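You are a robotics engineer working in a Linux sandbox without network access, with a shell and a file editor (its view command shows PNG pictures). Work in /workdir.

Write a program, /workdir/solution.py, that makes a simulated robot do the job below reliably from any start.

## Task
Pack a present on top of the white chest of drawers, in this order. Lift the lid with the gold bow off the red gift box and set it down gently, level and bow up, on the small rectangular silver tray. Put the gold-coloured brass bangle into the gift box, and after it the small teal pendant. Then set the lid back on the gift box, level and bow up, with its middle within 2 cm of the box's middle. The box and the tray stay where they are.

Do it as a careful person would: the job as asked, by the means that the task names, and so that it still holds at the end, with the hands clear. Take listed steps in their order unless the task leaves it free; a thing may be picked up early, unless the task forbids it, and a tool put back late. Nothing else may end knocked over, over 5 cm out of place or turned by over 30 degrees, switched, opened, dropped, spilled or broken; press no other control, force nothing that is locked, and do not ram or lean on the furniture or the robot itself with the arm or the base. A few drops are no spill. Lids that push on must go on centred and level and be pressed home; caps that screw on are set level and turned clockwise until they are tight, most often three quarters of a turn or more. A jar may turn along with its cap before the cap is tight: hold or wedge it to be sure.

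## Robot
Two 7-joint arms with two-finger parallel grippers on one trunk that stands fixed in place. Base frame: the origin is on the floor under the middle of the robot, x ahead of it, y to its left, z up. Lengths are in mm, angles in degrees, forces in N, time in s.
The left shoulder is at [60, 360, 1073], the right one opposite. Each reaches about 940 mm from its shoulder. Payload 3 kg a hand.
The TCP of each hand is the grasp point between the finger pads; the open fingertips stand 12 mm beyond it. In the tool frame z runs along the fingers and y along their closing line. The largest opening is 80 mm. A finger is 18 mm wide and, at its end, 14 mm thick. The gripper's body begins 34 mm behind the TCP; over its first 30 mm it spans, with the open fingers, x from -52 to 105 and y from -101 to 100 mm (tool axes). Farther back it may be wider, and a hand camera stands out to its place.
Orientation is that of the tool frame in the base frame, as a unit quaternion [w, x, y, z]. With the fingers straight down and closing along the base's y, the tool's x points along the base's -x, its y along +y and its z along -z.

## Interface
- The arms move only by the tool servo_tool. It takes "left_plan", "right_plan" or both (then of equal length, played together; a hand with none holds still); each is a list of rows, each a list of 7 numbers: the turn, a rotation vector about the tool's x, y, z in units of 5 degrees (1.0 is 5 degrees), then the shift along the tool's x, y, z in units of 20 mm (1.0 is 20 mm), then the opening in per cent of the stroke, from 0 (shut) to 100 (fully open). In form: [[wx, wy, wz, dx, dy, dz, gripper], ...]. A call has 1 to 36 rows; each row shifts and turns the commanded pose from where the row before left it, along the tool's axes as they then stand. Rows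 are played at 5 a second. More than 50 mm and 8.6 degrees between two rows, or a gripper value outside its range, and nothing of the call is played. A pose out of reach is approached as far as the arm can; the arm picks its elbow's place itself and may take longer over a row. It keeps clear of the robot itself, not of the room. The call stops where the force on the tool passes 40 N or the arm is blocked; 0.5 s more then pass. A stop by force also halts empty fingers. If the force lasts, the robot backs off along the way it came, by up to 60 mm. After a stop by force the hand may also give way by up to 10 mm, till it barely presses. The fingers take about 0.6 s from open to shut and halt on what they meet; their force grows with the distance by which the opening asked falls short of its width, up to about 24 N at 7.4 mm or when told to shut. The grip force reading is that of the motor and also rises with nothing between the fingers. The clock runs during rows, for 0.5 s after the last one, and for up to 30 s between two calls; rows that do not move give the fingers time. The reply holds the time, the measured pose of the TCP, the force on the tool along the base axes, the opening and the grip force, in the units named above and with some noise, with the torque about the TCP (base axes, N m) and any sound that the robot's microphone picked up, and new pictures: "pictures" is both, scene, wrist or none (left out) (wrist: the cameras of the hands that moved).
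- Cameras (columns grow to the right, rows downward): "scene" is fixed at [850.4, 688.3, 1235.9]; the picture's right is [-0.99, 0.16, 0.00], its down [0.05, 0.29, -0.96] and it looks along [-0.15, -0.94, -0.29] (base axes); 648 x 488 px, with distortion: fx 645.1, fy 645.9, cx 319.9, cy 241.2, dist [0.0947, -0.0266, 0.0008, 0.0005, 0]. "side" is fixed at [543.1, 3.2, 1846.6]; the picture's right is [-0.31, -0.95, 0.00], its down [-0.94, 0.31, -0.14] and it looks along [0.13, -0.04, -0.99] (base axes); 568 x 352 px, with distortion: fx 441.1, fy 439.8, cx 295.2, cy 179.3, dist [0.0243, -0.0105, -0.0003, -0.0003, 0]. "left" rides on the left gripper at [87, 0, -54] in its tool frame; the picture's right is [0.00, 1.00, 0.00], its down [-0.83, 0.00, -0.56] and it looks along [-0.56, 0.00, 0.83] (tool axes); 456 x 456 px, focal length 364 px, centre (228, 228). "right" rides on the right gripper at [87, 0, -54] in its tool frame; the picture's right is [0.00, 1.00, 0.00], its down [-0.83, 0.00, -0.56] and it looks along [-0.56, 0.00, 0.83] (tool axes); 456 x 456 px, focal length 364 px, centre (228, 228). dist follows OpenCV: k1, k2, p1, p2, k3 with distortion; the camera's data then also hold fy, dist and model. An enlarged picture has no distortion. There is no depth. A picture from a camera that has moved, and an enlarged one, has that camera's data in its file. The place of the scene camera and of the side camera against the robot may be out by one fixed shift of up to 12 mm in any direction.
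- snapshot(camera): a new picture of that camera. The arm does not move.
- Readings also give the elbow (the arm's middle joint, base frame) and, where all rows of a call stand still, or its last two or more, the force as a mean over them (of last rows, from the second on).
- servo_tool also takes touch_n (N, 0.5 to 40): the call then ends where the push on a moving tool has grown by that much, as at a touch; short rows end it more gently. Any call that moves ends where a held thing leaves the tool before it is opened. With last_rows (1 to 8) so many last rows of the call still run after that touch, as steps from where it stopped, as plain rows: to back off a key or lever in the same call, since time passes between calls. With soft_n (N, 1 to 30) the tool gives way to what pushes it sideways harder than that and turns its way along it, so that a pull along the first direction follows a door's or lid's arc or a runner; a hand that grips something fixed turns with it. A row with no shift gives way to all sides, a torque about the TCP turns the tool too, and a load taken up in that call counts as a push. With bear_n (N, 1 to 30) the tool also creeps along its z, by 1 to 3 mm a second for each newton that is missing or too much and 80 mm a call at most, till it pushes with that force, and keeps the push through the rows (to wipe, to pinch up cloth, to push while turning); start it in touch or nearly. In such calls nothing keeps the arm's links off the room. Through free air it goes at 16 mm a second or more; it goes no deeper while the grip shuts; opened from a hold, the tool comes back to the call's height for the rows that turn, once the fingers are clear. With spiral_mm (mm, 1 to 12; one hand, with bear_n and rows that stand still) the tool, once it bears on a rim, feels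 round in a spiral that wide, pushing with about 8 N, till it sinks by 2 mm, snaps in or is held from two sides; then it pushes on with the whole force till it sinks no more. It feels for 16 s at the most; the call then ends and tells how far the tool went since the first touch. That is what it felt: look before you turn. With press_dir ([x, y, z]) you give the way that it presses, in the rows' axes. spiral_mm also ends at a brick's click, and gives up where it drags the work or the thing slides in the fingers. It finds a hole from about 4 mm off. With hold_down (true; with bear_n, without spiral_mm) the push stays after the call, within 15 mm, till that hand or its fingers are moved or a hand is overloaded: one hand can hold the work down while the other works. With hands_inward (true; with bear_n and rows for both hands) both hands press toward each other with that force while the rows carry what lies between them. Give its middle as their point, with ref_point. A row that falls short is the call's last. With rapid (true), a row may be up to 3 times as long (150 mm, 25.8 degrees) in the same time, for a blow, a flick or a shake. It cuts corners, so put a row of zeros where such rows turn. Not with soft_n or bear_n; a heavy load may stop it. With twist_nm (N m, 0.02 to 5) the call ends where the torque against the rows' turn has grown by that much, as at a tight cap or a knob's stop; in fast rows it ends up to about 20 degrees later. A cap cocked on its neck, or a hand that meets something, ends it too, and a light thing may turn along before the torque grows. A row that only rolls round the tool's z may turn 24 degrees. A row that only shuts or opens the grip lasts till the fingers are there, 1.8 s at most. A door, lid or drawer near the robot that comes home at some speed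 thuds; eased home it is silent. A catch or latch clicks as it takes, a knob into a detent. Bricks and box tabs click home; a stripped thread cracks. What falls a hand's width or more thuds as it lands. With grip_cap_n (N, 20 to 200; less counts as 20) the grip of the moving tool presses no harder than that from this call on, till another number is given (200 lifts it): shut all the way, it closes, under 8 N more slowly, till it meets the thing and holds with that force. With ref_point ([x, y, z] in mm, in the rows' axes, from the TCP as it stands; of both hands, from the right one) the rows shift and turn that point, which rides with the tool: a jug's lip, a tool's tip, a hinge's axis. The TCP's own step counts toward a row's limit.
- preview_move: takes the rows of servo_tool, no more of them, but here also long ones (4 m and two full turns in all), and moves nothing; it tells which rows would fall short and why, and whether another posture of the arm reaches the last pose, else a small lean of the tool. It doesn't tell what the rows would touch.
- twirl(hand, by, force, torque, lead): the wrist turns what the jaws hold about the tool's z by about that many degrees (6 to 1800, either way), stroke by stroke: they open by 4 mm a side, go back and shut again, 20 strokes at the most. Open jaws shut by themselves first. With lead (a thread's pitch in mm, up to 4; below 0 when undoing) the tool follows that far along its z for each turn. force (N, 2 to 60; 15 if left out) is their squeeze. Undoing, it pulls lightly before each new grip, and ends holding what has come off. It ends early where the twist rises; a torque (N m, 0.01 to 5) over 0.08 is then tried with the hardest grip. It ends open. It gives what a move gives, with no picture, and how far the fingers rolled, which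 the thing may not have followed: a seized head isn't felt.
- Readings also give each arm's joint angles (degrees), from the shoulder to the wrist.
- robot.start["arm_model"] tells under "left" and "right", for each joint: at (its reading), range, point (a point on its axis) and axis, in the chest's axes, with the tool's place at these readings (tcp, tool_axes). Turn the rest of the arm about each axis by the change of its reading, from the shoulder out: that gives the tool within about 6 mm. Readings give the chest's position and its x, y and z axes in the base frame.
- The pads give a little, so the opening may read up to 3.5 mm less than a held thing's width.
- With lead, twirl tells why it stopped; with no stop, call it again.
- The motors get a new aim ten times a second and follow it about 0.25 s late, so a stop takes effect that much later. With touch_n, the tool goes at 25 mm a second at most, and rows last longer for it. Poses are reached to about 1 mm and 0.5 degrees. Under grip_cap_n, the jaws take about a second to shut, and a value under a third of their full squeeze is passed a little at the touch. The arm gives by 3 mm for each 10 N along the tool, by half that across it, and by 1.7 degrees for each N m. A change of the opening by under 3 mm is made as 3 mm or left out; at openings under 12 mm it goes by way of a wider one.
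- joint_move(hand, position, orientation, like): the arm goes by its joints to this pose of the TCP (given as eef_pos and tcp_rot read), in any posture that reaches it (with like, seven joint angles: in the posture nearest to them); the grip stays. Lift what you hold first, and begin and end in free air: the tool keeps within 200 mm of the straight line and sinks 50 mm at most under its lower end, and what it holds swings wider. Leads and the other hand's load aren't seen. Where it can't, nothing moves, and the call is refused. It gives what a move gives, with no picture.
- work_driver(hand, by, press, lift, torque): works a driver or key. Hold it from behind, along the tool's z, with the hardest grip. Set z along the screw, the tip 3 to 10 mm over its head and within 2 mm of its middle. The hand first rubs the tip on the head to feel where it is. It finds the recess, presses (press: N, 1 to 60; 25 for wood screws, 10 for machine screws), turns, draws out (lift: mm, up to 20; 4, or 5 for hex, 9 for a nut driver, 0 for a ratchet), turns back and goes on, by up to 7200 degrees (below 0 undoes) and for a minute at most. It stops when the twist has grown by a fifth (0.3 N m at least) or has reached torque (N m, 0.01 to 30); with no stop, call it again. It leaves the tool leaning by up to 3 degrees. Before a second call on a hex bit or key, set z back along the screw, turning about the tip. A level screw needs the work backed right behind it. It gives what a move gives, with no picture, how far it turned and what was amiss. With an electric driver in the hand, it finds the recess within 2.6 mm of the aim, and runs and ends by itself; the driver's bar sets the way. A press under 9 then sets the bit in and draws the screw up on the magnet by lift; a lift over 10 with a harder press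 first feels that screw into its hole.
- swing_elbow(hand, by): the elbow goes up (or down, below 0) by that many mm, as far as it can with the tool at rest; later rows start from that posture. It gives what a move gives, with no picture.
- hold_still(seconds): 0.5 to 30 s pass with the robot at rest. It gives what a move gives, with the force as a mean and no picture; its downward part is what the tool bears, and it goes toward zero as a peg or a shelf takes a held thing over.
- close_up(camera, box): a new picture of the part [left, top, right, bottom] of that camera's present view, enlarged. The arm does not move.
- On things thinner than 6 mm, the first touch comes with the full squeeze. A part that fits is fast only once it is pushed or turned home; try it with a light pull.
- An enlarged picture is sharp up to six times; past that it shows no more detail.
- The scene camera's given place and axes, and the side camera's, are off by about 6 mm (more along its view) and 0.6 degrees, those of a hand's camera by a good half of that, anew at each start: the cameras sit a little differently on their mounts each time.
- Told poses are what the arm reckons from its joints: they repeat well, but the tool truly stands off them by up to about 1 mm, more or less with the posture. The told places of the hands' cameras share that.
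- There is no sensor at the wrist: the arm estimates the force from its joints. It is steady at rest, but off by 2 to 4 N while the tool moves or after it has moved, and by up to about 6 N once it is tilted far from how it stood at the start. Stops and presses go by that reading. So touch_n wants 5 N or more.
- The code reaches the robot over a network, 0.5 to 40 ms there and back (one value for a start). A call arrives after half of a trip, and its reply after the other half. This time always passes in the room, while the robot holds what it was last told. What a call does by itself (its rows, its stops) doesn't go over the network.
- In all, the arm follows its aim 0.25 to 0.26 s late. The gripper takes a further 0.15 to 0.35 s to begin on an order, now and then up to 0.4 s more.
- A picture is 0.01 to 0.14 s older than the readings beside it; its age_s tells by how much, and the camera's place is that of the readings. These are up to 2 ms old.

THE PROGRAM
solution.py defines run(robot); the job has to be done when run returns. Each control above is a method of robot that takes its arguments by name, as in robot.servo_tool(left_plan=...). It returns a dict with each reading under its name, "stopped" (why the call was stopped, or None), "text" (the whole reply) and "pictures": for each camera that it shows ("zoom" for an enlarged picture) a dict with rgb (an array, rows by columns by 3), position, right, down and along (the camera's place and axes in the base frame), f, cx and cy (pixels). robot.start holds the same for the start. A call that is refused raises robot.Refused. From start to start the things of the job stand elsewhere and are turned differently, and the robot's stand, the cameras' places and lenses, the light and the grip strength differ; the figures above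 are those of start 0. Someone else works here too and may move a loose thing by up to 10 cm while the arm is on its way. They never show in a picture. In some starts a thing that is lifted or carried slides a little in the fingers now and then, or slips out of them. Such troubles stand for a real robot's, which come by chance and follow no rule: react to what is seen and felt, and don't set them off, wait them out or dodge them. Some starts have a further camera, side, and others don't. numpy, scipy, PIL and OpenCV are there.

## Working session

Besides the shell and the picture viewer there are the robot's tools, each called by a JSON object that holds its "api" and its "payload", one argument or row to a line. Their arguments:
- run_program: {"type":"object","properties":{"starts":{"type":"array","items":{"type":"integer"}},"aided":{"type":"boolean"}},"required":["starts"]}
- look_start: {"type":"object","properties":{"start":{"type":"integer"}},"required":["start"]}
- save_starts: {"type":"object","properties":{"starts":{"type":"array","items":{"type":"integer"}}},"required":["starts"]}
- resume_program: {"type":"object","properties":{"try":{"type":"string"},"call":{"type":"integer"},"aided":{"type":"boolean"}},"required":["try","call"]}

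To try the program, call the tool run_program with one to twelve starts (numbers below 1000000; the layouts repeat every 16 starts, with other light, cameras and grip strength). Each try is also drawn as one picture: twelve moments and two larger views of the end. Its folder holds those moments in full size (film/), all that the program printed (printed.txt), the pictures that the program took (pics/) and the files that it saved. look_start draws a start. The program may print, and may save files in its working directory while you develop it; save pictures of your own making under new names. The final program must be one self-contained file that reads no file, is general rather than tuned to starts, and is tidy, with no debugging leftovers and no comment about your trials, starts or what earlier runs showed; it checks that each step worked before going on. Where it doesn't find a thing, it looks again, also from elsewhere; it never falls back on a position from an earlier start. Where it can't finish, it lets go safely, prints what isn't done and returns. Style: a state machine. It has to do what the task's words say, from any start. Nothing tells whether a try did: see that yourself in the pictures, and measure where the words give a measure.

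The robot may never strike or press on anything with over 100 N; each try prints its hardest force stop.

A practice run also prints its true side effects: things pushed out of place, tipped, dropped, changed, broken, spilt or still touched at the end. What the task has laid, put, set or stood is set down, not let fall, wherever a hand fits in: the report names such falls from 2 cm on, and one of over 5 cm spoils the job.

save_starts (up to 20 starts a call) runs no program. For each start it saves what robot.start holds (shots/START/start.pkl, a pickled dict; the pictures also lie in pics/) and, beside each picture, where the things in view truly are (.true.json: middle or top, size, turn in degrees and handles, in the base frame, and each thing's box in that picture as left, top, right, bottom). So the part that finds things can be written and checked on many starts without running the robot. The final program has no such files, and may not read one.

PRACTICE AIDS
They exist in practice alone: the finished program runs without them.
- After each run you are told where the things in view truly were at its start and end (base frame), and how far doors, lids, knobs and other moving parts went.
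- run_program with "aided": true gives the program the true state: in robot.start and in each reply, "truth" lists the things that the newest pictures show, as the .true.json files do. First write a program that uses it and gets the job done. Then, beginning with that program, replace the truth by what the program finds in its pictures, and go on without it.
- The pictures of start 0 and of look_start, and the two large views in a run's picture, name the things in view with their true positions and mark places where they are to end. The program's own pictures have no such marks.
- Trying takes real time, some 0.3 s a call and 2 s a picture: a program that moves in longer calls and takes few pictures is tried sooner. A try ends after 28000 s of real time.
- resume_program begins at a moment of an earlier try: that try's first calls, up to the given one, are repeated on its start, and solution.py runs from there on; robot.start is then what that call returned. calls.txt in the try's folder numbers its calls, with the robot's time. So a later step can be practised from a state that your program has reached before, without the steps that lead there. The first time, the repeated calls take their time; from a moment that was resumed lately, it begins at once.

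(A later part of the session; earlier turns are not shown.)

```bash
cd /workdir && grep -v '^      #' runs/008_start19/trace.txt | cut -c1-230 | head -95
```

```text
STATE survey 0
        truth [('lid', [799.0, -73.0, 892.0], -180.0, [866.0, 918.0]), ('bangle', [834.0, -181.0, 868.0], -166.0, [860.0, 876.0]), ('box', [799.0, -73.0, 876.0], -180.0, [860.0, 892.0]), ('pendant', [668.0, -106.0, 863.0], -39.0, 
        truth [('lid', [799.0, -73.0, 892.0], -180.0, [866.0, 918.0]), ('bangle', [834.0, -181.0, 868.0], -166.0, [860.0, 876.0]), ('box', [799.0, -73.0, 876.0], -180.0, [860.0, 892.0]), ('pendant', [668.0, -106.0, 863.0], -39.0, 
        truth [('lid', [799.0, -73.0, 892.0], -180.0, [866.0, 918.0]), ('bangle', [834.0, -181.0, 868.0], -166.0, [860.0, 876.0]), ('box', [799.0, -73.0, 876.0], -180.0, [860.0, 892.0]), ('pendant', [668.0, -106.0, 863.0], -39.0, 
        truth [('lid', [799.0, -73.0, 892.0], -180.0, [866.0, 918.0]), ('bangle', [834.0, -181.0, 868.0], -166.0, [860.0, 876.0]), ('box', [799.0, -73.0, 876.0], -180.0, [860.0, 892.0]), ('pendant', [668.0, -106.0, 863.0], -39.0, 
        truth [('lid', [799.0, -73.0, 892.0], -180.0, [866.0, 918.0]), ('bangle', [834.0, -181.0, 868.0], -166.0, [860.0, 876.0]), ('box', [799.0, -73.0, 876.0], -180.0, [860.0, 892.0]), ('pendant', [668.0, -106.0, 863.0], -39.0, 
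        truth [('lid', [799.0, -73.0, 892.0], -180.0, [866.0, 918.0]), ('bangle', [834.0, -181.0, 868.0], -166.0, [860.0, 876.0]), ('box', [799.0, -73.0, 876.0], -180.0, [860.0, 892.0]), ('pendant', [668.0, -106.0, 863.0], -39.0, 
    locate tray -> [750.0, 64.0, 860.0] yaw 12.0 tilt 0.0   nfit 0 
    locate lid -> [799.9, -73.7, 869.8] yaw -0.9 tilt 5.7   nfit 2 [799.9, -73.7, 869.8] yaw -0.9 tilt 5.7 0.91 1.00 | [801.8, -71.0, 860.0] yaw -0.0 tilt 0.0 0.62 1.00
    locate bangle -> [835.4, -179.2, 860.0] yaw -0.0 tilt 0.0   nfit 2 [834.6, -179.5, 862.2] yaw 0.5 tilt 1.0 0.80 1.00 | [835.4, -179.2, 860.0] yaw 1.1 tilt 0.0 0.73 1.00
    locate pendant -> [667.6, -108.1, 860.0] yaw 50.9 tilt 0.0   nfit 6 [667.6, -108.2, 869.0] yaw -1.6 tilt 0.0 0.54 1.00 | [667.6, -108.1, 860.0] yaw -4.1 tilt 0.0 0.64 1.00
STATE choose 0
    plan lid right score 30 lean 20 head 3
STATE approach 0
        truth [('lid', [799.0, -73.0, 892.0], -180.0, [866.0, 918.0]), ('bangle', [834.0, -181.0, 868.0], -166.0, [860.0, 876.0]), ('box', [799.0, -73.0, 876.0], -180.0, [860.0, 892.0]), ('pendant', [668.0, -106.0, 863.0], -39.0, 
    locate lid -> [799.9, -72.9, 866.0] yaw -0.2 tilt 0.0   nfit 2 [799.8, -72.9, 865.5] yaw -0.2 tilt 0.2 0.75 1.00 | [799.9, -72.9, 866.0] yaw -0.2 tilt 0.0 0.74 1.00
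        truth [('lid', [799.0, -73.0, 892.0], -180.0, [866.0, 918.0]), ('bangle', [834.0, -181.0, 868.0], -166.0, [860.0, 876.0]), ('box', [799.0, -73.0, 876.0], -180.0, [860.0, 892.0]), ('pendant', [668.0, -106.0, 863.0], -39.0, 
    locate lid -> None   nfit 18 [813.5, -73.8, 887.4] yaw 64.5 tilt 3.9 0.09 0.81 | [813.6, -72.8, 866.0] yaw 64.2 tilt 0.0 0.10 0.84
STATE search 0
        truth [('lid', [799.0, -73.0, 892.0], -180.0, [866.0, 918.0]), ('bangle', [834.0, -181.0, 868.0], -166.0, [860.0, 876.0]), ('box', [799.0, -73.0, 876.0], -180.0, [860.0, 892.0]), ('pendant', [668.0, -106.0, 863.0], -39.0, 
    locate lid -> [799.6, -72.3, 866.0] yaw -0.1 tilt 0.0   nfit 2 [799.5, -72.3, 866.0] yaw -0.1 tilt 0.2 0.77 1.00 | [799.6, -72.3, 866.0] yaw -0.1 tilt 0.0 0.77 1.00
STATE choose 0
    plan lid right score 34 lean 20 head 3
STATE approach 0
        truth [('lid', [799.0, -73.0, 892.0], -180.0, [866.0, 918.0]), ('bangle', [834.0, -181.0, 868.0], -166.0, [860.0, 876.0]), ('box', [799.0, -73.0, 876.0], -180.0, [860.0, 892.0]), ('pendant', [668.0, -106.0, 863.0], -39.0, 
    locate lid -> [799.8, -72.7, 866.0] yaw -0.2 tilt 0.0   nfit 2 [799.7, -72.7, 865.5] yaw -0.2 tilt 0.3 0.77 1.00 | [799.8, -72.7, 866.0] yaw -0.2 tilt 0.0 0.75 1.00
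        truth [('lid', [799.0, -73.0, 892.0], -180.0, [866.0, 918.0]), ('bangle', [834.0, -181.0, 868.0], -166.0, [860.0, 876.0]), ('box', [799.0, -73.0, 876.0], -180.0, [860.0, 892.0]), ('pendant', [668.0, -106.0, 863.0], -39.0, 
    locate lid -> None   nfit 18 [813.8, -73.2, 887.2] yaw 63.8 tilt 1.2 0.08 0.81 | [812.9, -72.2, 866.0] yaw 66.0 tilt 0.0 0.11 0.83
STATE search 0
        truth [('lid', [799.0, -73.0, 892.0], -180.0, [866.0, 918.0]), ('bangle', [834.0, -181.0, 868.0], -166.0, [860.0, 876.0]), ('box', [799.0, -73.0, 876.0], -180.0, [860.0, 892.0]), ('pendant', [668.0, -106.0, 863.0], -39.0, 
    locate lid -> [800.1, -72.4, 866.0] yaw -0.1 tilt 0.0   nfit 2 [800.1, -72.4, 865.9] yaw -0.1 tilt 0.1 0.76 1.00 | [800.1, -72.4, 866.0] yaw -0.1 tilt 0.0 0.76 1.00
STATE choose 0
    plan lid right score 34 lean 20 head 3
STATE approach 0
        truth [('lid', [799.0, -73.0, 892.0], -180.0, [866.0, 918.0]), ('bangle', [834.0, -181.0, 868.0], -166.0, [860.0, 876.0]), ('box', [799.0, -73.0, 876.0], -180.0, [860.0, 892.0]), ('pendant', [668.0, -106.0, 863.0], -39.0, 
    locate lid -> [799.9, -72.6, 866.0] yaw -0.3 tilt 0.0   nfit 2 [799.9, -72.6, 865.4] yaw -0.2 tilt 0.1 0.76 1.00 | [799.9, -72.6, 866.0] yaw -0.3 tilt 0.0 0.74 1.00
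        truth [('lid', [799.0, -73.0, 892.0], -180.0, [866.0, 918.0]), ('bangle', [834.0, -181.0, 868.0], -166.0, [860.0, 876.0]), ('box', [799.0, -73.0, 876.0], -180.0, [860.0, 892.0]), ('pendant', [668.0, -106.0, 863.0], -39.0, 
    locate lid -> None   nfit 18 [813.8, -73.3, 887.9] yaw 64.2 tilt 3.6 0.08 0.82 | [813.8, -72.7, 866.0] yaw 64.2 tilt 0.0 0.10 0.84
STATE search 0
        truth [('lid', [799.0, -73.0, 892.0], -180.0, [866.0, 918.0]), ('bangle', [834.0, -181.0, 868.0], -166.0, [860.0, 876.0]), ('box', [799.0, -73.0, 876.0], -180.0, [860.0, 892.0]), ('pendant', [668.0, -106.0, 863.0], -39.0, 
    locate lid -> [799.7, -72.3, 866.0] yaw -0.1 tilt 0.0   nfit 2 [799.7, -72.4, 866.0] yaw -0.1 tilt 0.2 0.76 1.00 | [799.7, -72.3, 866.0] yaw -0.1 tilt 0.0 0.77 1.00
STATE choose 0
    plan lid right score 34 lean 20 head 3
STATE approach 0
        truth [('lid', [799.0, -73.0, 892.0], -180.0, [866.0, 918.0]), ('bangle', [834.0, -181.0, 868.0], -166.0, [860.0, 876.0]), ('box', [799.0, -73.0, 876.0], -180.0, [860.0, 892.0]), ('pendant', [668.0, -106.0, 863.0], -39.0, 
    locate lid -> [799.9, -72.9, 866.0] yaw -0.3 tilt 0.0   nfit 2 [799.9, -72.9, 865.2] yaw -0.3 tilt 0.1 0.74 1.00 | [799.9, -72.9, 866.0] yaw -0.3 tilt 0.0 0.78 1.00
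        truth [('lid', [799.0, -73.0, 892.0], -180.0, [866.0, 918.0]), ('bangle', [834.0, -181.0, 868.0], -166.0, [860.0, 876.0]), ('box', [799.0, -73.0, 876.0], -180.0, [860.0, 892.0]), ('pendant', [668.0, -106.0, 863.0], -39.0, 
    locate lid -> [800.1, -72.9, 866.0] yaw -0.2 tilt 0.0   nfit 2 [800.0, -72.3, 864.9] yaw -0.4 tilt 1.6 0.70 0.71 | [800.1, -72.9, 866.0] yaw -0.2 tilt 0.0 0.70 0.72
STATE grasp 0
        truth [('lid', [798.0, -74.0, 926.0], 180.0, [900.0, 952.0]), ('bangle', [834.0, -181.0, 868.0], -166.0, [860.0, 876.0]), ('box', [798.0, -74.0, 876.0], 180.0, [860.0, 892.0]), ('pendant', [668.0, -106.0, 863.0], -39.0, [8
    still_held True held [-15.6   0.5  48.2]   nfit 1 [799.9, -73.7, 899.6] yaw -0.5 tilt 1.5 0.64 0.79
STATE carry 0
        truth [('lid', [668.0, 5.0, 927.0], -148.0, [900.0, 954.0]), ('bangle', [834.0, -181.0, 868.0], -166.0, [860.0, 876.0]), ('box', [798.0, -74.0, 876.0], 180.0, [860.0, 892.0]), ('pendant', [668.0, -106.0, 863.0], -39.0, [86
    still_held True held [-16.2   0.2  48. ]   nfit 1 [668.2, 5.6, 900.1] yaw 31.9 tilt 0.5 0.63 0.79
    locate tray -> [736.0, 74.0, 860.0] yaw 100.0 tilt 0.0   nfit 0 
STATE carry 0
        truth [('lid', [642.0, 11.0, 941.0], -150.0, [913.0, 968.0]), ('bangle', [834.0, -181.0, 868.0], -166.0, [860.0, 876.0]), ('box', [798.0, -74.0, 876.0], 180.0, [860.0, 892.0]), ('pendant', [668.0, -106.0, 863.0], -39.0, [8
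    still_held True held [-15.9   1.8  46.5]   nfit 1 [643.7, 10.4, 915.6] yaw 31.1 tilt 7.0 0.66 0.74
    locate tray -> [750.0, 62.0, 860.0] yaw -172.0 tilt 0.0   nfit 0 
STATE carry 0
        truth [('lid', [642.0, -4.0, 953.0], -153.0, [922.0, 985.0]), ('bangle', [834.0, -181.0, 868.0], -166.0, [860.0, 876.0]), ('box', [798.0, -74.0, 876.0], 180.0, [860.0, 892.0]), ('pendant', [668.0, -106.0, 863.0], -39.0, [8
    still_held True held [-15.6   2.3  45.8]   nfit 1 [643.7, -2.4, 929.1] yaw 28.4 tilt 2.7 0.68 0.72
    locate tray -> [748.0, 60.0, 860.0] yaw -180.0 tilt 0.0   nfit 0 
    locate bangle -> None   nfit 2 [885.4, -314.1, 860.0] yaw -0.0 tilt 0.0 0.00 0.00 | [885.4, -314.1, 860.0] yaw -0.0 tilt 0.0 0.00 0.00
STATE set_down 0
        truth [('lid', [747.0, 57.0, 924.0], -161.0, [890.0, 957.0]), ('bangle', [834.0, -181.0, 868.0], -166.0, [860.0, 876.0]), ('box', [798.0, -74.0, 876.0], 180.0, [860.0, 892.0]), ('pendant', [668.0, -106.0, 863.0], -39.0, [8
    still_held True held [-15.2   2.5  45.7]   nfit 1 [748.5, 59.0, 899.5] yaw 19.9 tilt 0.5 0.66 0.72
PRINT Setback: the lid stopped short of its seat
STATE recover 0
        truth [('lid', [745.0, 58.0, 901.0], -162.0, [868.0, 933.0]), ('bangle', [834.0, -181.0, 868.0], -166.0, [860.0, 876.0]), ('box', [798.0, -74.0, 876.0], 180.0, [860.0, 892.0]), ('pendant', [668.0, -106.0, 863.0], -39.0, [8
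    still_held True held [-17.9   1.7  46.6]   nfit 1 [745.1, 60.5, 873.9] yaw 17.9 tilt 3.4 0.75 0.71
STATE carry 0
        truth [('lid', [615.0, -3.0, 955.0], -156.0, [925.0, 984.0]), ('bangle', [834.0, -181.0, 868.0], -166.0, [860.0, 876.0]), ('box', [798.0, -74.0, 876.0], 180.0, [860.0, 892.0]), ('pendant', [668.0, -106.0, 863.0], -39.0, [8
    still_held True held [-16.7   1.2  47. ]   nfit 1 [615.3, -1.1, 927.7] yaw 23.9 tilt 0.6 0.77 0.78
    locate tray -> [748.0, 58.0, 860.0] yaw -180.0 tilt 0.0   nfit 0 
    locate bangle -> None   nfit 2 [937.5, -447.0, 860.0] yaw -0.0 tilt 0.0 0.00 0.00 | [937.5, -447.0, 860.0] yaw -0.0 tilt 0.0 0.00 0.00
STATE set_down 0
        truth [('lid', [748.0, 57.0, 927.0], -155.0, [897.0, 957.0]), ('bangle', [834.0, -181.0, 868.0], -166.0, [860.0, 876.0]), ('box', [798.0, -74.0, 876.0], 180.0, [860.0, 892.0]), ('pendant', [668.0, -106.0, 863.0], -39.0, [8
    still_held True held [-16.1   1.   46.4]   nfit 1 [747.9, 58.1, 900.7] yaw 24.8 tilt 1.1 0.72 0.74
STATE check 0
        truth [('lid', [750.0, 59.0, 895.0], -156.0, [869.0, 921.0]), ('bangle', [834.0, -181.0, 868.0], -166.0, [860.0, 876.0]), ('box', [798.0, -74.0, 876.0], 180.0, [860.0, 892.0]), ('pendant', [668.0, -106.0, 863.0], -39.0, [8
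    locate lid -> [750.6, 59.7, 869.0] yaw 23.8 tilt 0.0   nfit 2 [750.3, 59.8, 869.0] yaw 23.8 tilt 0.9 0.73 1.00 | [750.6, 59.7, 869.0] yaw 23.8 tilt 0.0 0.76 1.00
STATE choose 0
    plan bangle None
    plan bangle right score 3 lean 35 head -68
    plan bangle right score 21 lean 15 head -60
    plan bangle right score 20 lean 20 head 7
    plan bangle right score 22 lean 15 head -8
    plan bangle right score 2 lean 35 head -68
    plan bangle right score 22 lean 15 head -53
STATE approach 1
        truth [('lid', [750.0, 59.0, 895.0], -156.0, [869.0, 921.0]), ('bangle', [834.0, -181.0, 868.0], -166.0, [860.0, 876.0]), ('box', [798.0, -74.0, 876.0], 180.0, [860.0, 892.0]), ('pendant', [668.0, -106.0, 863.0], -39.0, [8
    locate bangle -> None   nfit 2 [937.5, -447.0, 860.0] yaw -0.0 tilt 0.0 0.00 1.00 | [937.5, -447.0, 860.0] yaw -0.0 tilt 0.0 0.00 1.00
STATE search 1
        truth [('lid', [750.0, 59.0, 895.0], -156.0, [869.0, 921.0]), ('bangle', [834.0, -181.0, 868.0], -166.0, [860.0, 876.0]), ('box', [798.0, -74.0, 876.0], 180.0, [860.0, 892.0]), ('pendant', [668.0, -106.0, 863.0], -39.0, [8
```

View /workdir/runs/008_start19/film.png

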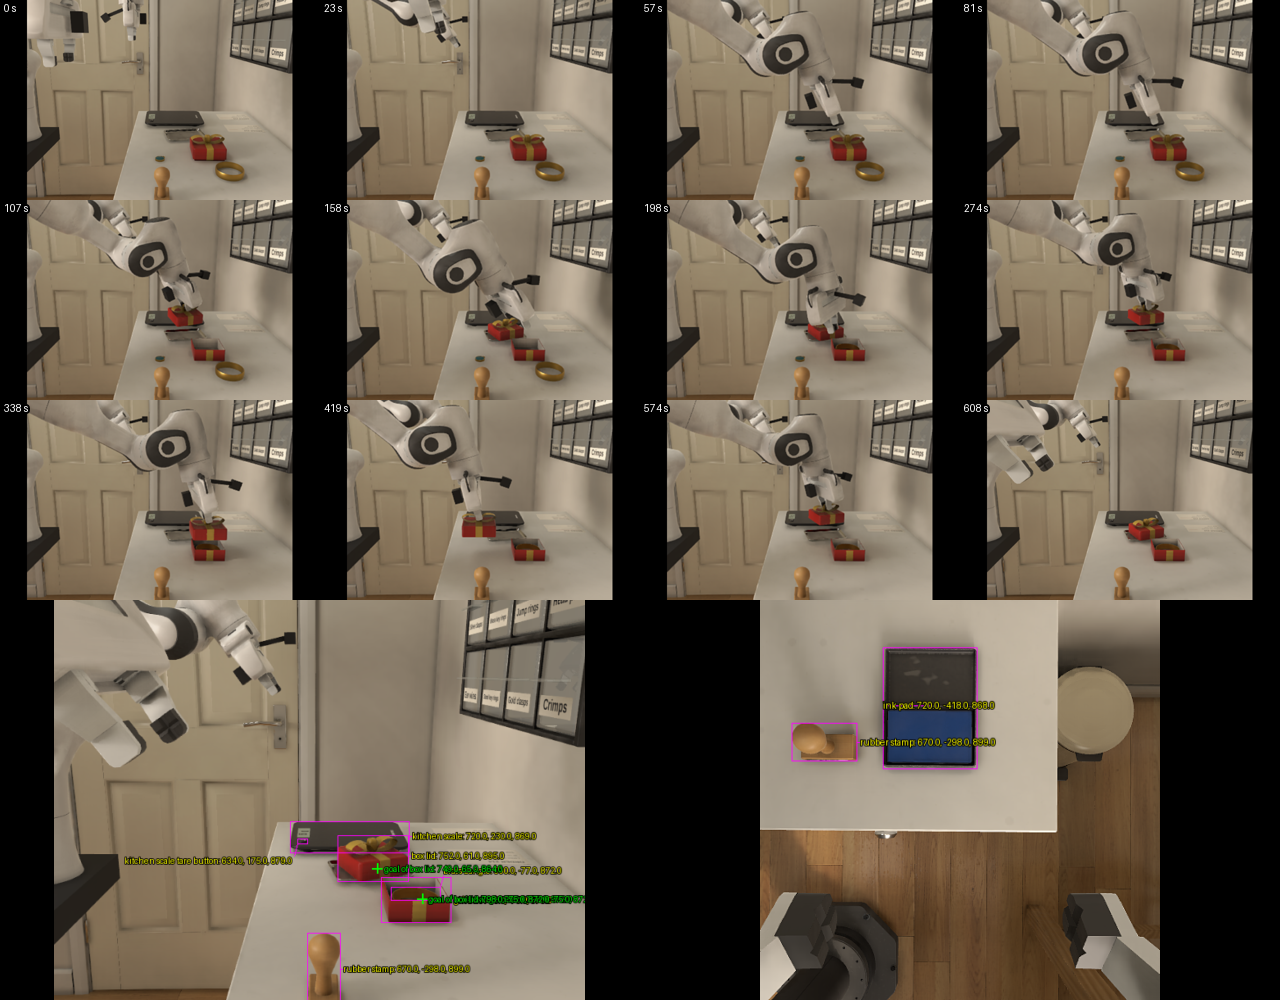

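```bash
cd /workdir && wc -l src/*.py && cat src/a_head.py src/b_see.py
```

```text
  126 src/a_head.py
  391 src/b_see.py
  105 src/c_arm.py
   63 src/d_hand.py
  147 src/e_room.py
  198 src/f_plan.py
  377 src/g_job.py
 1407 total
"""Pack a present: lid onto the tray, bangle and pendant into the gift box, lid back on.

Lengths are in mm and angles in degrees, in the base frame unless noted. The hands work with
their cameras on the far side, leaning forward: that reaches under the wall cabinet and lets
the cameras look straight down.
"""
from collections import namedtuple
from copy import copy
from itertools import product

import cv2
import numpy as np
from scipy import ndimage
from scipy.spatial import cKDTree
from scipy.spatial.transform import Rotation

HANDS = ("left", "right")
SIDE = {"left": 1.0, "right": -1.0}
UP = np.array([0.0, 0.0, 1.0])

# The furniture.
TOP = 860.0
TOP_DEPTH, TOP_WIDTH = 470.0, 930.0
CABINET_BEHIND_FRONT = 306.0
CABINET_UNDERSIDE = TOP + 245.0

# The things. Each has its origin in the middle of its underside.
LID_HALF, LID_HEIGHT, LID_ROUND = 44.5, 29.0, 4.0
KNOT_TOP, LOOP_TURN = 52.0, 7.0
LID_SEAT = 6.0
BOX_HALF, BOX_INSIDE, BOX_HEIGHT, BOX_FLOOR = 40.5, 39.0, 32.0, 4.0
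TRAY_HALF, TRAY_HEIGHT = (65.0, 45.0), 9.0
RING_OUTSIDE, RING_INSIDE, RING_HEIGHT = 34.0, 31.5, 16.0
DISC_RADIUS, DISC_HEIGHT, FACE_RADIUS, EYE_REACH = 13.0, 5.5, 11.5, 21.0

# The gripper, in its own frame.
STROKE = 80.0
FINGER_HALF, FINGER_TIP, FINGER_THICK = 10.1, 12.0, 14.0
PAD_THICK, PAD_BACK = 9.0, -3.1
PAD_PROFILE = ((10.1, PAD_BACK), (-10.1, PAD_BACK), (10.1, 9.8), (7.9, FINGER_TIP))


# ---------------------------------------------------------------- poses

def turn(vector):
    """The rotation matrix of a rotation vector."""
    return cv2.Rodrigues(np.radians(np.asarray(vector, float)))[0]


def turn_of(matrix):
    """The rotation vector of a rotation matrix."""
    return Rotation.from_matrix(matrix).as_rotvec(degrees=True)


def wrap(angle, period=360.0):
    return (angle + period / 2) % period - period / 2


def toward(heading):
    return np.array([np.cos(np.radians(heading)), np.sin(np.radians(heading)), 0.0])


def heading_of(vector):
    return float(np.degrees(np.arctan2(vector[1], vector[0])))


def apart(a, b):
    """The level distance between two points."""
    return float(np.hypot(a[0] - b[0], a[1] - b[1]))


class Pose:
    """A place p and axes R (as columns)."""

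    def __init__(self, p, R=np.eye(3)):
        self.p, self.R = np.asarray(p, float), R

    def __matmul__(self, other):
        return Pose(self(other.p), self.R @ other.R)

    def __call__(self, points):
        return np.asarray(points) @ self.R.T + self.p

    def inverse(self):
        return Pose(-self.R.T @ self.p, self.R.T)

    def moved(self, shift):
        return Pose(self.p + shift, self.R)

    def at_height(self, z):
        return Pose([self.p[0], self.p[1], z], self.R)

    def steps_to(self, goal, shift, angle):
        """Evenly spaced poses on the straight way to goal, the last being goal."""
        way, twist = goal.p - self.p, turn_of(self.R.T @ goal.R)
        n = int(np.ceil(max(np.linalg.norm(way) / shift, np.linalg.norm(twist) / angle, 1)))
        return [Pose(self.p + way * k / n, self.R @ turn(twist * k / n)) for k in range(1, n + 1)]

    @property
    def yaw(self):
        return heading_of(self.R[:, 1]) - 90.0

    @property
    def tilt(self):
        return float(np.degrees(np.arccos(np.clip(self.R[2, 2], -1, 1))))

    def __repr__(self):
        return "[%.1f, %.1f, %.1f] yaw %.1f tilt %.1f" % (*self.p, wrap(self.yaw), self.tilt)


def level(x, y, z, yaw=0.0):
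    return Pose([x, y, z], turn(UP * yaw))


def leaning(heading, lean):
    """Tool axes with the fingers leaning toward heading and the camera on the far side."""
    return turn(UP * heading) @ turn([0, -lean, 0]) @ np.diag([1.0, -1.0, -1.0])


def corners(xs, ys, zs):
    return np.array(list(product(xs, ys, zs)), float)


def circle(radius, z, n=48):
    a = np.linspace(0, 2 * np.pi, n, endpoint=False)
    return np.stack([radius * np.cos(a), radius * np.sin(a), np.full(n, z)], 1)


# ---------------------------------------------------------------- pictures

CELL = 2.0
PLAN_X, PLAN_Y = np.arange(460.0, 1140.0, CELL), np.arange(-640.0, 640.0, CELL)
MOUNT = Pose([87.0, 0.0, -54.0], np.array([[0, 1, 0], [-0.8271, 0, -0.5621], [-0.5621, 0, 0.8271]]).T)


def ramp(values, low, high):
    return np.clip((values - low) / (high - low), 0, 1).astype(np.float32)


def sample(image, uv):
    """The image's values at the pixels uv, which have the shape (rows, columns, 2)."""
    return cv2.remap(image, uv.astype(np.float32), None, cv2.INTER_LINEAR, borderMode=cv2.BORDER_CONSTANT)


def blank(image, uv, border):
    """Clears the convex hull of the pixels uv, and a border round it."""
    hull = cv2.convexHull(np.round(np.clip(uv, -5000, 5000)).astype(np.int32))
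    cv2.fillConvexPoly(image, hull, 0)
    cv2.polylines(image, [hull], True, 0, 2 * border + 1)


class View:
    """A hand camera's picture. Each colour has a mask from 0 to 1 and a shade that is linear in light."""

    def __init__(self, picture, tool, opening, mount=MOUNT):
        self.tool, self.opening = tool, opening
        self.f, self.centre = picture["f"], np.array([picture["cx"], picture["cy"]]) - 0.5
        rgb = cv2.GaussianBlur(np.asarray(picture["rgb"], np.float32), (0, 0), 0.7)
        r, g, b = cv2.split(rgb / self._white(rgb))
        high, low = np.maximum(np.maximum(r, g), b), np.minimum(np.minimum(r, g), b)
        self.light = (r + g + b) / 3
        red = ramp((r - np.maximum(g, b)) / (r + 0.05), 0.25, 0.55)
        gold = ramp((np.minimum(r, g) - b) / (g + 0.05), 0.12, 0.42)
        teal = ramp((g - r - np.maximum(b - 1.25 * g, 0)) / (g + 0.05), 0.12, 0.4)
        dark = 1 - ramp(self.light, 0.3, 0.6)
        self.mask = {"red": red, "gold": gold, "teal": teal, "dark": dark,
                     "rim": ramp((r - g) / (r + 0.05), 0.05, 0.45) * (1 - gold),
                     "wrap": ramp((r - b) / (r + 0.05), 0.2, 0.55),
                     "thing": np.maximum(ramp((high - low) / (high + 0.05), 0.15, 0.35),
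                                         1 - ramp(self.light, 0.3, 0.5))}
        self.shade = {"rim": r - g, "gold": r - b, "wrap": r - b, "teal": g - r, "dark": -self.light}
        self.aim(mount)

    @staticmethod
    def _white(rgb):
        """The colour of the white top: the usual colour of the light, nearly grey pixels."""
        pixels = rgb[::4, ::4].reshape(-1, 3)
        grey = pixels[pixels.min(1) >= 0.62 * pixels.max(1)]
        grey = grey if len(grey) > 200 else pixels
        light = grey.sum(1)
        return np.maximum(np.median(grey[light >= 0.6 * np.percentile(light, 90)], 0), 1)

    def aim(self, mount):
        """Sets the camera on this mount and marks the pixels that the fingers leave free."""
        self.camera = self.tool @ mount
        self.free = np.ones(self.light.shape, np.float32)
        inner = self.opening / 2
        tip = corners((-FINGER_HALF, FINGER_HALF), (inner, inner + FINGER_THICK), (PAD_BACK, FINGER_TIP))
        root = np.vstack([corners((-10, 10), (inner + 8, inner + FINGER_THICK), (PAD_BACK,)),
                          corners((-12, 12), (inner + 10, inner + 27), (-22, -34))])
        for part, side in product((tip, root), (1, -1)):
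            self.hide(self.tool(part * [1, side, 1]))

    def hide(self, points):
        blank(self.free, self.project(points), 3)

    def project(self, points, camera=None):
        camera = camera or self.camera
        local = (points - camera.p) @ camera.R
        return self.centre + self.f * local[..., :2] / np.maximum(local[..., 2:], 1.0)

    def plan_to_picture(self, z):
        """The homography from (column, row) of the plan at height z to the picture."""
        lens = np.array([[self.f, 0, self.centre[0]], [0, self.f, self.centre[1]], [0, 0, 1]])
        origin = np.array([PLAN_X[0], PLAN_Y[0], z]) - self.camera.p
        return lens @ self.camera.R.T @ np.column_stack([[0, CELL, 0], [CELL, 0, 0], origin])

    def plan(self, image, z):
        """An image of this view as it lies on the level plane at height z: rows are x, columns y."""
        scale = CELL * self.f / max(self.camera.p[2] - z, 1.0)
        if scale > 2.2 and image.dtype == np.float32:
            image = cv2.GaussianBlur(image, (0, 0), min(0.35 * scale, 4.0))
        return cv2.warpPerspective(image, self.plan_to_picture(z), (len(PLAN_Y), len(PLAN_X)),
                                   flags=cv2.INTER_LINEAR | cv2.WARP_INVERSE_MAP)

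    def values(self, image, points):
        """An image's values at those of the points that are in sight."""
        uv = self.project(points)[None]
        return sample(image, uv)[sample(self.free, uv) > 0.9]


# ---------------------------------------------------------------- fitting outlines to edges

Edge = namedtuple("Edge", "points normals colour")


def outline(vertices, uv, colour, spacing=5.0, hole=False):
    """Points on the outline of a convex body whose vertices lie at uv, with normals away from colour."""
    ring = cv2.convexHull(uv.astype(np.float32), returnPoints=False).ravel()
    ring = np.append(ring, ring[0])
    sides = np.diff(uv[ring], axis=0)
    run = np.concatenate([[0], np.cumsum(np.linalg.norm(sides, axis=1))])
    at = np.linspace(0, run[-1], int(np.clip(run[-1] / spacing, 24, 160)), endpoint=False) + 1e-3
    k = np.searchsorted(run, at) - 1
    length = (run[k + 1] - run[k])[:, None]
    points = vertices[ring[k]] + (vertices[ring[k + 1]] - vertices[ring[k]]) * (at - run[k])[:, None] / length
    normals = sides[k, ::-1] * [1, -1] / length
    return Edge(points, -normals if hole else normals, colour)


def find_edges(view, colour, uv, normals, reach):
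    """How far along each normal the colour ends, and whether it clearly does."""
    t = np.arange(-reach - 3, reach + 3.1, 0.5)
    line = uv[:, None] + t[:, None] * normals[:, None]
    mask, shade = sample(view.mask[colour], line), sample(view.shade[colour], line)
    drop = (mask[:, :-6] - mask[:, 6:]) * (sample(view.free, line)[:, 3:-3] > 0.9)
    best = 3 + np.argmax((drop * np.exp(-0.5 * (t[3:-3] / (reach + 1)) ** 2))[:, 3:-3], 1)
    rows = np.arange(len(uv))[:, None]
    near = best[:, None] + 3 + np.arange(-4, 5)
    slope = np.maximum(shade[rows, near - 1] - shade[rows, near + 1], 1e-4) ** 2
    return (slope * t[near]).sum(1) / slope.sum(1), drop[rows[:, 0], best] > 0.22


def nudged(pose, step):
    return Pose(pose.p + step[:3], turn(step[3:]) @ pose.R)


def fit_pose(pose, views, edges_of, project, spread, reaches):
    """Moves pose until its edges lie on those in the views; spread tells how far it is likely to be off.

    Gives the pose, the share of the edge points in sight that agree with it, and the share in sight.
    """
    first, spread = pose, np.array(spread, float)
    agreed = in_sight = 0.0
    for reach in reaches:
        rows, gaps, seen, most = [], [], 0, 0.0
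        for view in views:
            count = total = 0
            for edge in edges_of(view, pose):
                uv = project(view, pose, edge.points)
                free = sample(view.free, uv[None])[0] > 0.9
                total, count = total + len(uv), count + free.sum()
                if not free.any():
                    continue
                points, normals, uv = edge.points[free], edge.normals[free], uv[free]
                gap, clear = find_edges(view, edge.colour, uv, normals, reach)
                slopes = [((project(view, nudged(pose, 0.1 * unit), points) - uv) * normals).sum(1) / 0.1
                          for unit in np.eye(6)]
                rows.append(np.array(slopes).T[clear])
                gaps.append(gap[clear])
            seen, most = seen + count, max(most, count / max(total, 1))
        if sum(map(len, gaps)) < 12:
            return pose, 0.0, most
        J, gap = np.vstack(rows), np.concatenate(gaps)
        drift = np.concatenate([pose.p - first.p, turn_of(pose.R @ first.R.T)])
        step, scale = np.zeros(6), max(0.6, reach / 4)
        for _ in range(6):
            weight = 0.25 / scale ** 2 / (1 + ((gap - J @ step) / scale) ** 2)
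            step = np.linalg.solve(J.T @ (J * weight[:, None]) + np.diag(spread ** -2),
                                   J.T @ (weight * gap) - drift / spread ** 2)
        pose = nudged(pose, step)
        agreed, in_sight = float(np.sum(np.abs(gap - J @ step) < 1.5) / seen), most
    return pose, agreed, in_sight


def pad_edges(view, mount):
    """The outlines of both dark finger pads but for their grooved inner faces."""
    edges = []
    for side in (1, -1):
        inner = view.opening / 2
        pad = np.array([(x, side * y, z) for x, z in PAD_PROFILE for y in (inner, inner + PAD_THICK)])
        edge = outline(pad, view.project(pad, mount), "dark", 3.0)
        keep = np.abs(edge.points[:, 1]) > inner + 2
        edges.append(Edge(edge.points[keep], edge.normals[keep], "dark"))
    return edges


def calibrate(views):
    """Finds where a hand's camera truly sits from the finger pads in its pictures."""
    def contrast(mount, edges):
        total = 0.0
        for view, edge in edges:
            uv = view.project(edge.points, mount)
            sides = sample(view.mask["dark"], np.stack([uv - 3 * edge.normals, uv + 3 * edge.normals]))
            total += np.sum(sides[0] - sides[1])
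        return total

    for view in views:
        view.free[:] = 1
    edges = [(view, edge) for view in views for edge in pad_edges(view, MOUNT)]
    shifts = np.arange(-9, 9.1, 1.5)
    rough = max((MOUNT.moved(MOUNT.R @ shift) for shift in product(shifts, shifts, shifts[::2])),
                key=lambda mount: contrast(mount, edges))
    mount, agreed, _ = fit_pose(rough, views, pad_edges, lambda view, m, points: view.project(points, m),
                                (4, 4, 4, 0.1, 0.1, 0.1), (6, 4, 3, 2))
    mount = mount if agreed > 0.3 else MOUNT
    for view in views:
        view.aim(mount)
    return mount


# ---------------------------------------------------------------- the things' looks

def rounded_square(half, radius, z):
    arc = circle(radius, z, 16)
    centres = [(1, 1), (-1, 1), (-1, -1), (1, -1)]
    return np.vstack([arc[np.arange(4 * k, 4 * k + 5) % 16] + np.array([*centre, 0]) * (half - radius)
                      for k, centre in enumerate(centres)])


LID_SHAPE = np.vstack([rounded_square(LID_HALF, LID_ROUND, 0.0)] + [
    rounded_square(LID_HALF - 3 * (1 - np.cos(a)), LID_ROUND, LID_HEIGHT - 3 * (1 - np.sin(a)))
    for a in np.radians([0, 30, 60, 90])])
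LID_FACE = corners(np.linspace(-36, 36, 9), np.linspace(-36, 36, 9), (LID_HEIGHT,))
LOOP_RIMS = np.array([(along * x, y, z) for along in (1, -1) for y in (-7, 7) for x, z in
                      ((24, 50.5), (29, 51), (34, 50), (39, 47.5), (43, 44))]) @ turn(UP * LOOP_TURN).T
BOX_SHAPE = np.vstack([rounded_square(BOX_HALF, 2.0, z) for z in (0.0, BOX_HEIGHT - 0.5)])
BOX_MOUTH = rounded_square(BOX_INSIDE, 1.0, BOX_HEIGHT)
RING_SHAPE = np.vstack([circle(RING_OUTSIDE - 1.4 * u * u, RING_HEIGHT * (1 + u) / 2)
                        for u in (-1, -0.5, 0, 0.5, 1)])
EYE = circle(3.2, DISC_HEIGHT / 2, 12) + [EYE_REACH - 4.2, 0, 0]
DISC_SHAPE = np.vstack([circle(DISC_RADIUS, z, 32) for z in (0.0, DISC_HEIGHT)])
DISC_FACE = circle(FACE_RADIUS, DISC_HEIGHT - 1, 32)


def lid_edges(view, pose):
    return [outline(LID_SHAPE, view.project(pose(LID_SHAPE)), "wrap")]


def box_edges(view, pose):
    return [outline(BOX_SHAPE, view.project(pose(BOX_SHAPE)), "rim"),
            outline(BOX_MOUTH, view.project(pose(BOX_MOUTH)), "rim", hole=True)]


def bangle_edges(view, pose):
    """The outer outline, and the hole: what the two inner rims leave open of each other."""
    edges = [outline(RING_SHAPE, view.project(pose(RING_SHAPE)), "gold", 4.0)]
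    rims = [circle(RING_INSIDE, z) for z in (0.0, RING_HEIGHT)]
    for rim, other in (rims, rims[::-1]):
        edge = outline(rim, view.project(pose(rim)), "gold", 4.0, hole=True)
        window = view.project(pose(other)).astype(np.float32)
        keep = np.array([cv2.pointPolygonTest(window, tuple(map(float, uv)), False) > 0
                         for uv in view.project(pose(edge.points))])
        if keep.any():
            edges.append(Edge(edge.points[keep], edge.normals[keep], "gold"))
    return edges


def pendant_edges(view, pose):
    return [outline(DISC_FACE, view.project(pose(DISC_FACE)), "teal", 3.0)]


def pendant_back_edges(view, pose):
    return [outline(DISC_SHAPE, view.project(pose(DISC_SHAPE)), "gold", 3.0)]


def band(inner, outer):
    """A ring-shaped kernel for the plan."""
    r = np.arange(-int(outer / CELL), int(outer / CELL) + 1) * CELL
    radius = np.hypot(*np.meshgrid(r, r))
    return ((radius >= inner) & (radius <= outer)).astype(np.float32)


# cues: (colour, kernel, weight), which add up to a rough score on the plan at each of the heights over
# the top; tests: (colour, points, least share, most share); spread: how far a rough pose may be off.
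Looks = namedtuple("Looks", "edges cues least face heights yaws tests spread")
LOOSE, LEVEL, LYING = (10, 10, 10, 8, 8, 15), (10, 10, 6, 0.02, 0.02, 15), (10, 10, 0.05, 0.02, 0.02, 15)
LOOKS = {
    "lid": Looks(lid_edges, [("red", band(20, 44), 1.0), ("gold", band(0, 12), 0.4)], 0.6, LID_HEIGHT,
                 (LID_SEAT, 28.0), (0, 22, 45, 67), [("wrap", LID_FACE, 0.8, 1)], LOOSE),
    "box": Looks(box_edges, [("rim", band(38, 54), 4.0), ("red", band(0, 32), -4.0)], 0.2, BOX_HEIGHT - 4,
                 (0.0,), (0, 15, 30, 45, 60, 75), [("red", circle(25, BOX_HEIGHT), 0, 0.3)], LYING),
    "bangle": Looks(bangle_edges, [("gold", band(29, 36), 1.5), ("gold", band(0, 22), -1.0),
                                   ("gold", band(42, 48), -1.0)], 0.25, RING_HEIGHT / 2,
                    (0.0, 14.0, 30.0), (0,), [], LOOSE),
    "pendant": Looks(pendant_edges, [("teal", band(0, 10), 1.0), ("teal", band(16, 22), -2.0)], 0.4, DISC_HEIGHT,
                     (0.0, 30.0), (0,), [("teal", circle(7, DISC_HEIGHT), 0.4, 1)], LEVEL),
    "pendant's back": Looks(pendant_back_edges, [("gold", band(0, 11), 1.0), ("gold", band(17, 23), -2.0)], 0.5,
                            DISC_HEIGHT, (0.0,), (0,), [("gold", circle(7, DISC_HEIGHT), 0.5, 1),
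                                                        ("gold", circle(19, DISC_HEIGHT), 0, 0.25)], LYING),
}


def fit_thing(name, pose, views, spread, reaches=(12, 8, 5, 3, 2, 2)):
    return fit_pose(pose, views, LOOKS[name].edges, lambda view, at, points: view.project(at(points)),
                    spread, reaches)


def colour_share(views, colour, points):
    values = np.concatenate([view.values(view.mask[colour], points) for view in views])
    return float(values.mean()) if len(values) else 0.0


def mean_under(image, free, kernel):
    """The mean of image under the kernel where enough of that is in sight."""
    kernel = (kernel / kernel.sum()).astype(np.float32)
    seen = cv2.filter2D(free, -1, kernel, borderType=cv2.BORDER_CONSTANT)
    return cv2.filter2D(image * free, -1, kernel, borderType=cv2.BORDER_CONSTANT) / np.maximum(seen, 0.6)


def guesses(name, views, allowed):
    """Rough places of a thing, best first."""
    looks, found = LOOKS[name], []
    for view, height in product(views, looks.heights):
        z = TOP + height + looks.face
        free = view.plan(view.free, z)
        score = allowed * sum(weight * mean_under(view.plan(view.mask[colour], z), free, kernel)
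                              for colour, kernel, weight in looks.cues)
        for _ in range(2):
            i, j = np.unravel_index(np.argmax(score), score.shape)
            if score[i, j] > looks.least:
                found.append((score[i, j], np.array([PLAN_X[i], PLAN_Y[j], TOP + height])))
            cv2.circle(score, (int(j), int(i)), 20, 0, -1)
    places = []
    for _, place in sorted(found, key=lambda item: -item[0]):
        if all(np.linalg.norm(place - other) > 12 for other in places):
            places.append(place)
    return places[:5]


def looks_right(name, pose, views):
    return (-12 < pose.p[2] - TOP < 60 and pose.tilt < 60
            and all(least <= colour_share(views, colour, pose(points)) <= most
                    for colour, points, least, most in LOOKS[name].tests))


def turned_to_fit(name, pose, views):
    """Turns the lid's x axis along its loops, and the pendant's toward its eye."""
    if name == "lid":
        return max((pose, pose @ level(0, 0, 0, 90)), key=lambda option: colour_share(views, "gold", option(LOOP_RIMS)))
    if name.startswith("pendant"):
        return max((pose @ level(0, 0, 0, angle) for angle in range(0, 360, 5)),
                   key=lambda option: sum(view.values(view.shade["gold"], option(EYE)).sum() for view in views))
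    return pose


def starts_for(name, views, allowed, hint):
    if hint:
        yield hint
    for place in guesses(name, views, allowed):
        yield from (level(*place, yaw) for yaw in LOOKS[name].yaws)


def find_thing(name, views, allowed, rest_at, hint=None):
    """The pose of a thing in the views, or None. It is taken to lie level at the height that rest_at gives
    for its place, unless the views speak against that."""
    best, best_share = None, 0.45
    for start in starts_for(name, views, allowed, hint):
        pose, share, in_sight = fit_thing(name, start, views, LOOKS[name].spread)
        rest = rest_at(pose.p)
        flat, flat_share, _ = fit_thing(name, level(*pose.p[:2], rest, pose.yaw), views, LYING, (5, 3, 2, 2))
        if flat_share > share - (0.25 if abs(rest - pose.p[2]) < 6 and pose.tilt < 6 else 0.05):
            pose, share = flat, max(share, flat_share)
        if share > best_share and in_sight > 0.4 and looks_right(name, pose, views):
            best, best_share = pose, share
            if share > 0.7:
                break
    return best and turned_to_fit(name, best, views)


def find_tray(views, allowed):
    """The tray: a rounded rectangle of its size with a busy rim and no colour inside."""
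    z, margin = TOP + TRAY_HEIGHT - 2, 44
    window = tuple(slice(max(k.min() - margin, 0), k.max() + margin) for k in np.nonzero(allowed))
    busy, colour, seen = np.zeros((3, *allowed[window].shape), np.float32)
    for view in views:
        flat = np.log(view.plan(view.light, z)[window] + 0.1)
        free = cv2.erode(view.plan(view.free, z)[window], np.ones((3, 3)))
        busy += free * ramp(np.hypot(cv2.Sobel(flat, -1, 1, 0), cv2.Sobel(flat, -1, 0, 1)), 0.15, 0.9)
        colour += free * np.maximum(view.plan(view.mask["wrap"], z)[window], ramp(-flat, 0.95, 1.3))
        seen += free
    busy, colour, free = busy / np.maximum(seen, 1), colour / np.maximum(seen, 1), np.minimum(seen, 1)
    r = np.arange(-margin, margin + 1) * CELL
    x, y = np.meshgrid(r, r, indexing="ij")
    best, best_score = None, 0.25
    for yaw in range(0, 180, 4):
        c, s, _ = toward(yaw)
        u, v = np.abs(c * x + s * y) - TRAY_HALF[0], np.abs(c * y - s * x) - TRAY_HALF[1]
        ends, sides, edge = (np.abs(u + 3) < 4) & (v < -6), (np.abs(v + 3) < 4) & (u < -6), np.maximum(u, v)
        score = allowed[window] * (np.minimum(mean_under(busy, free, ends), mean_under(busy, free, sides))
                                   - mean_under(busy, free, np.abs(edge - 9) < 3)
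                                   - mean_under(colour, free, edge < -14))
        i, j = np.unravel_index(np.argmax(score), score.shape)
        if score[i, j] > best_score:
            best, best_score = level(PLAN_X[window[0]][i], PLAN_Y[window[1]][j], TOP, yaw), score[i, j]
            best.score = best_score
    return best
```

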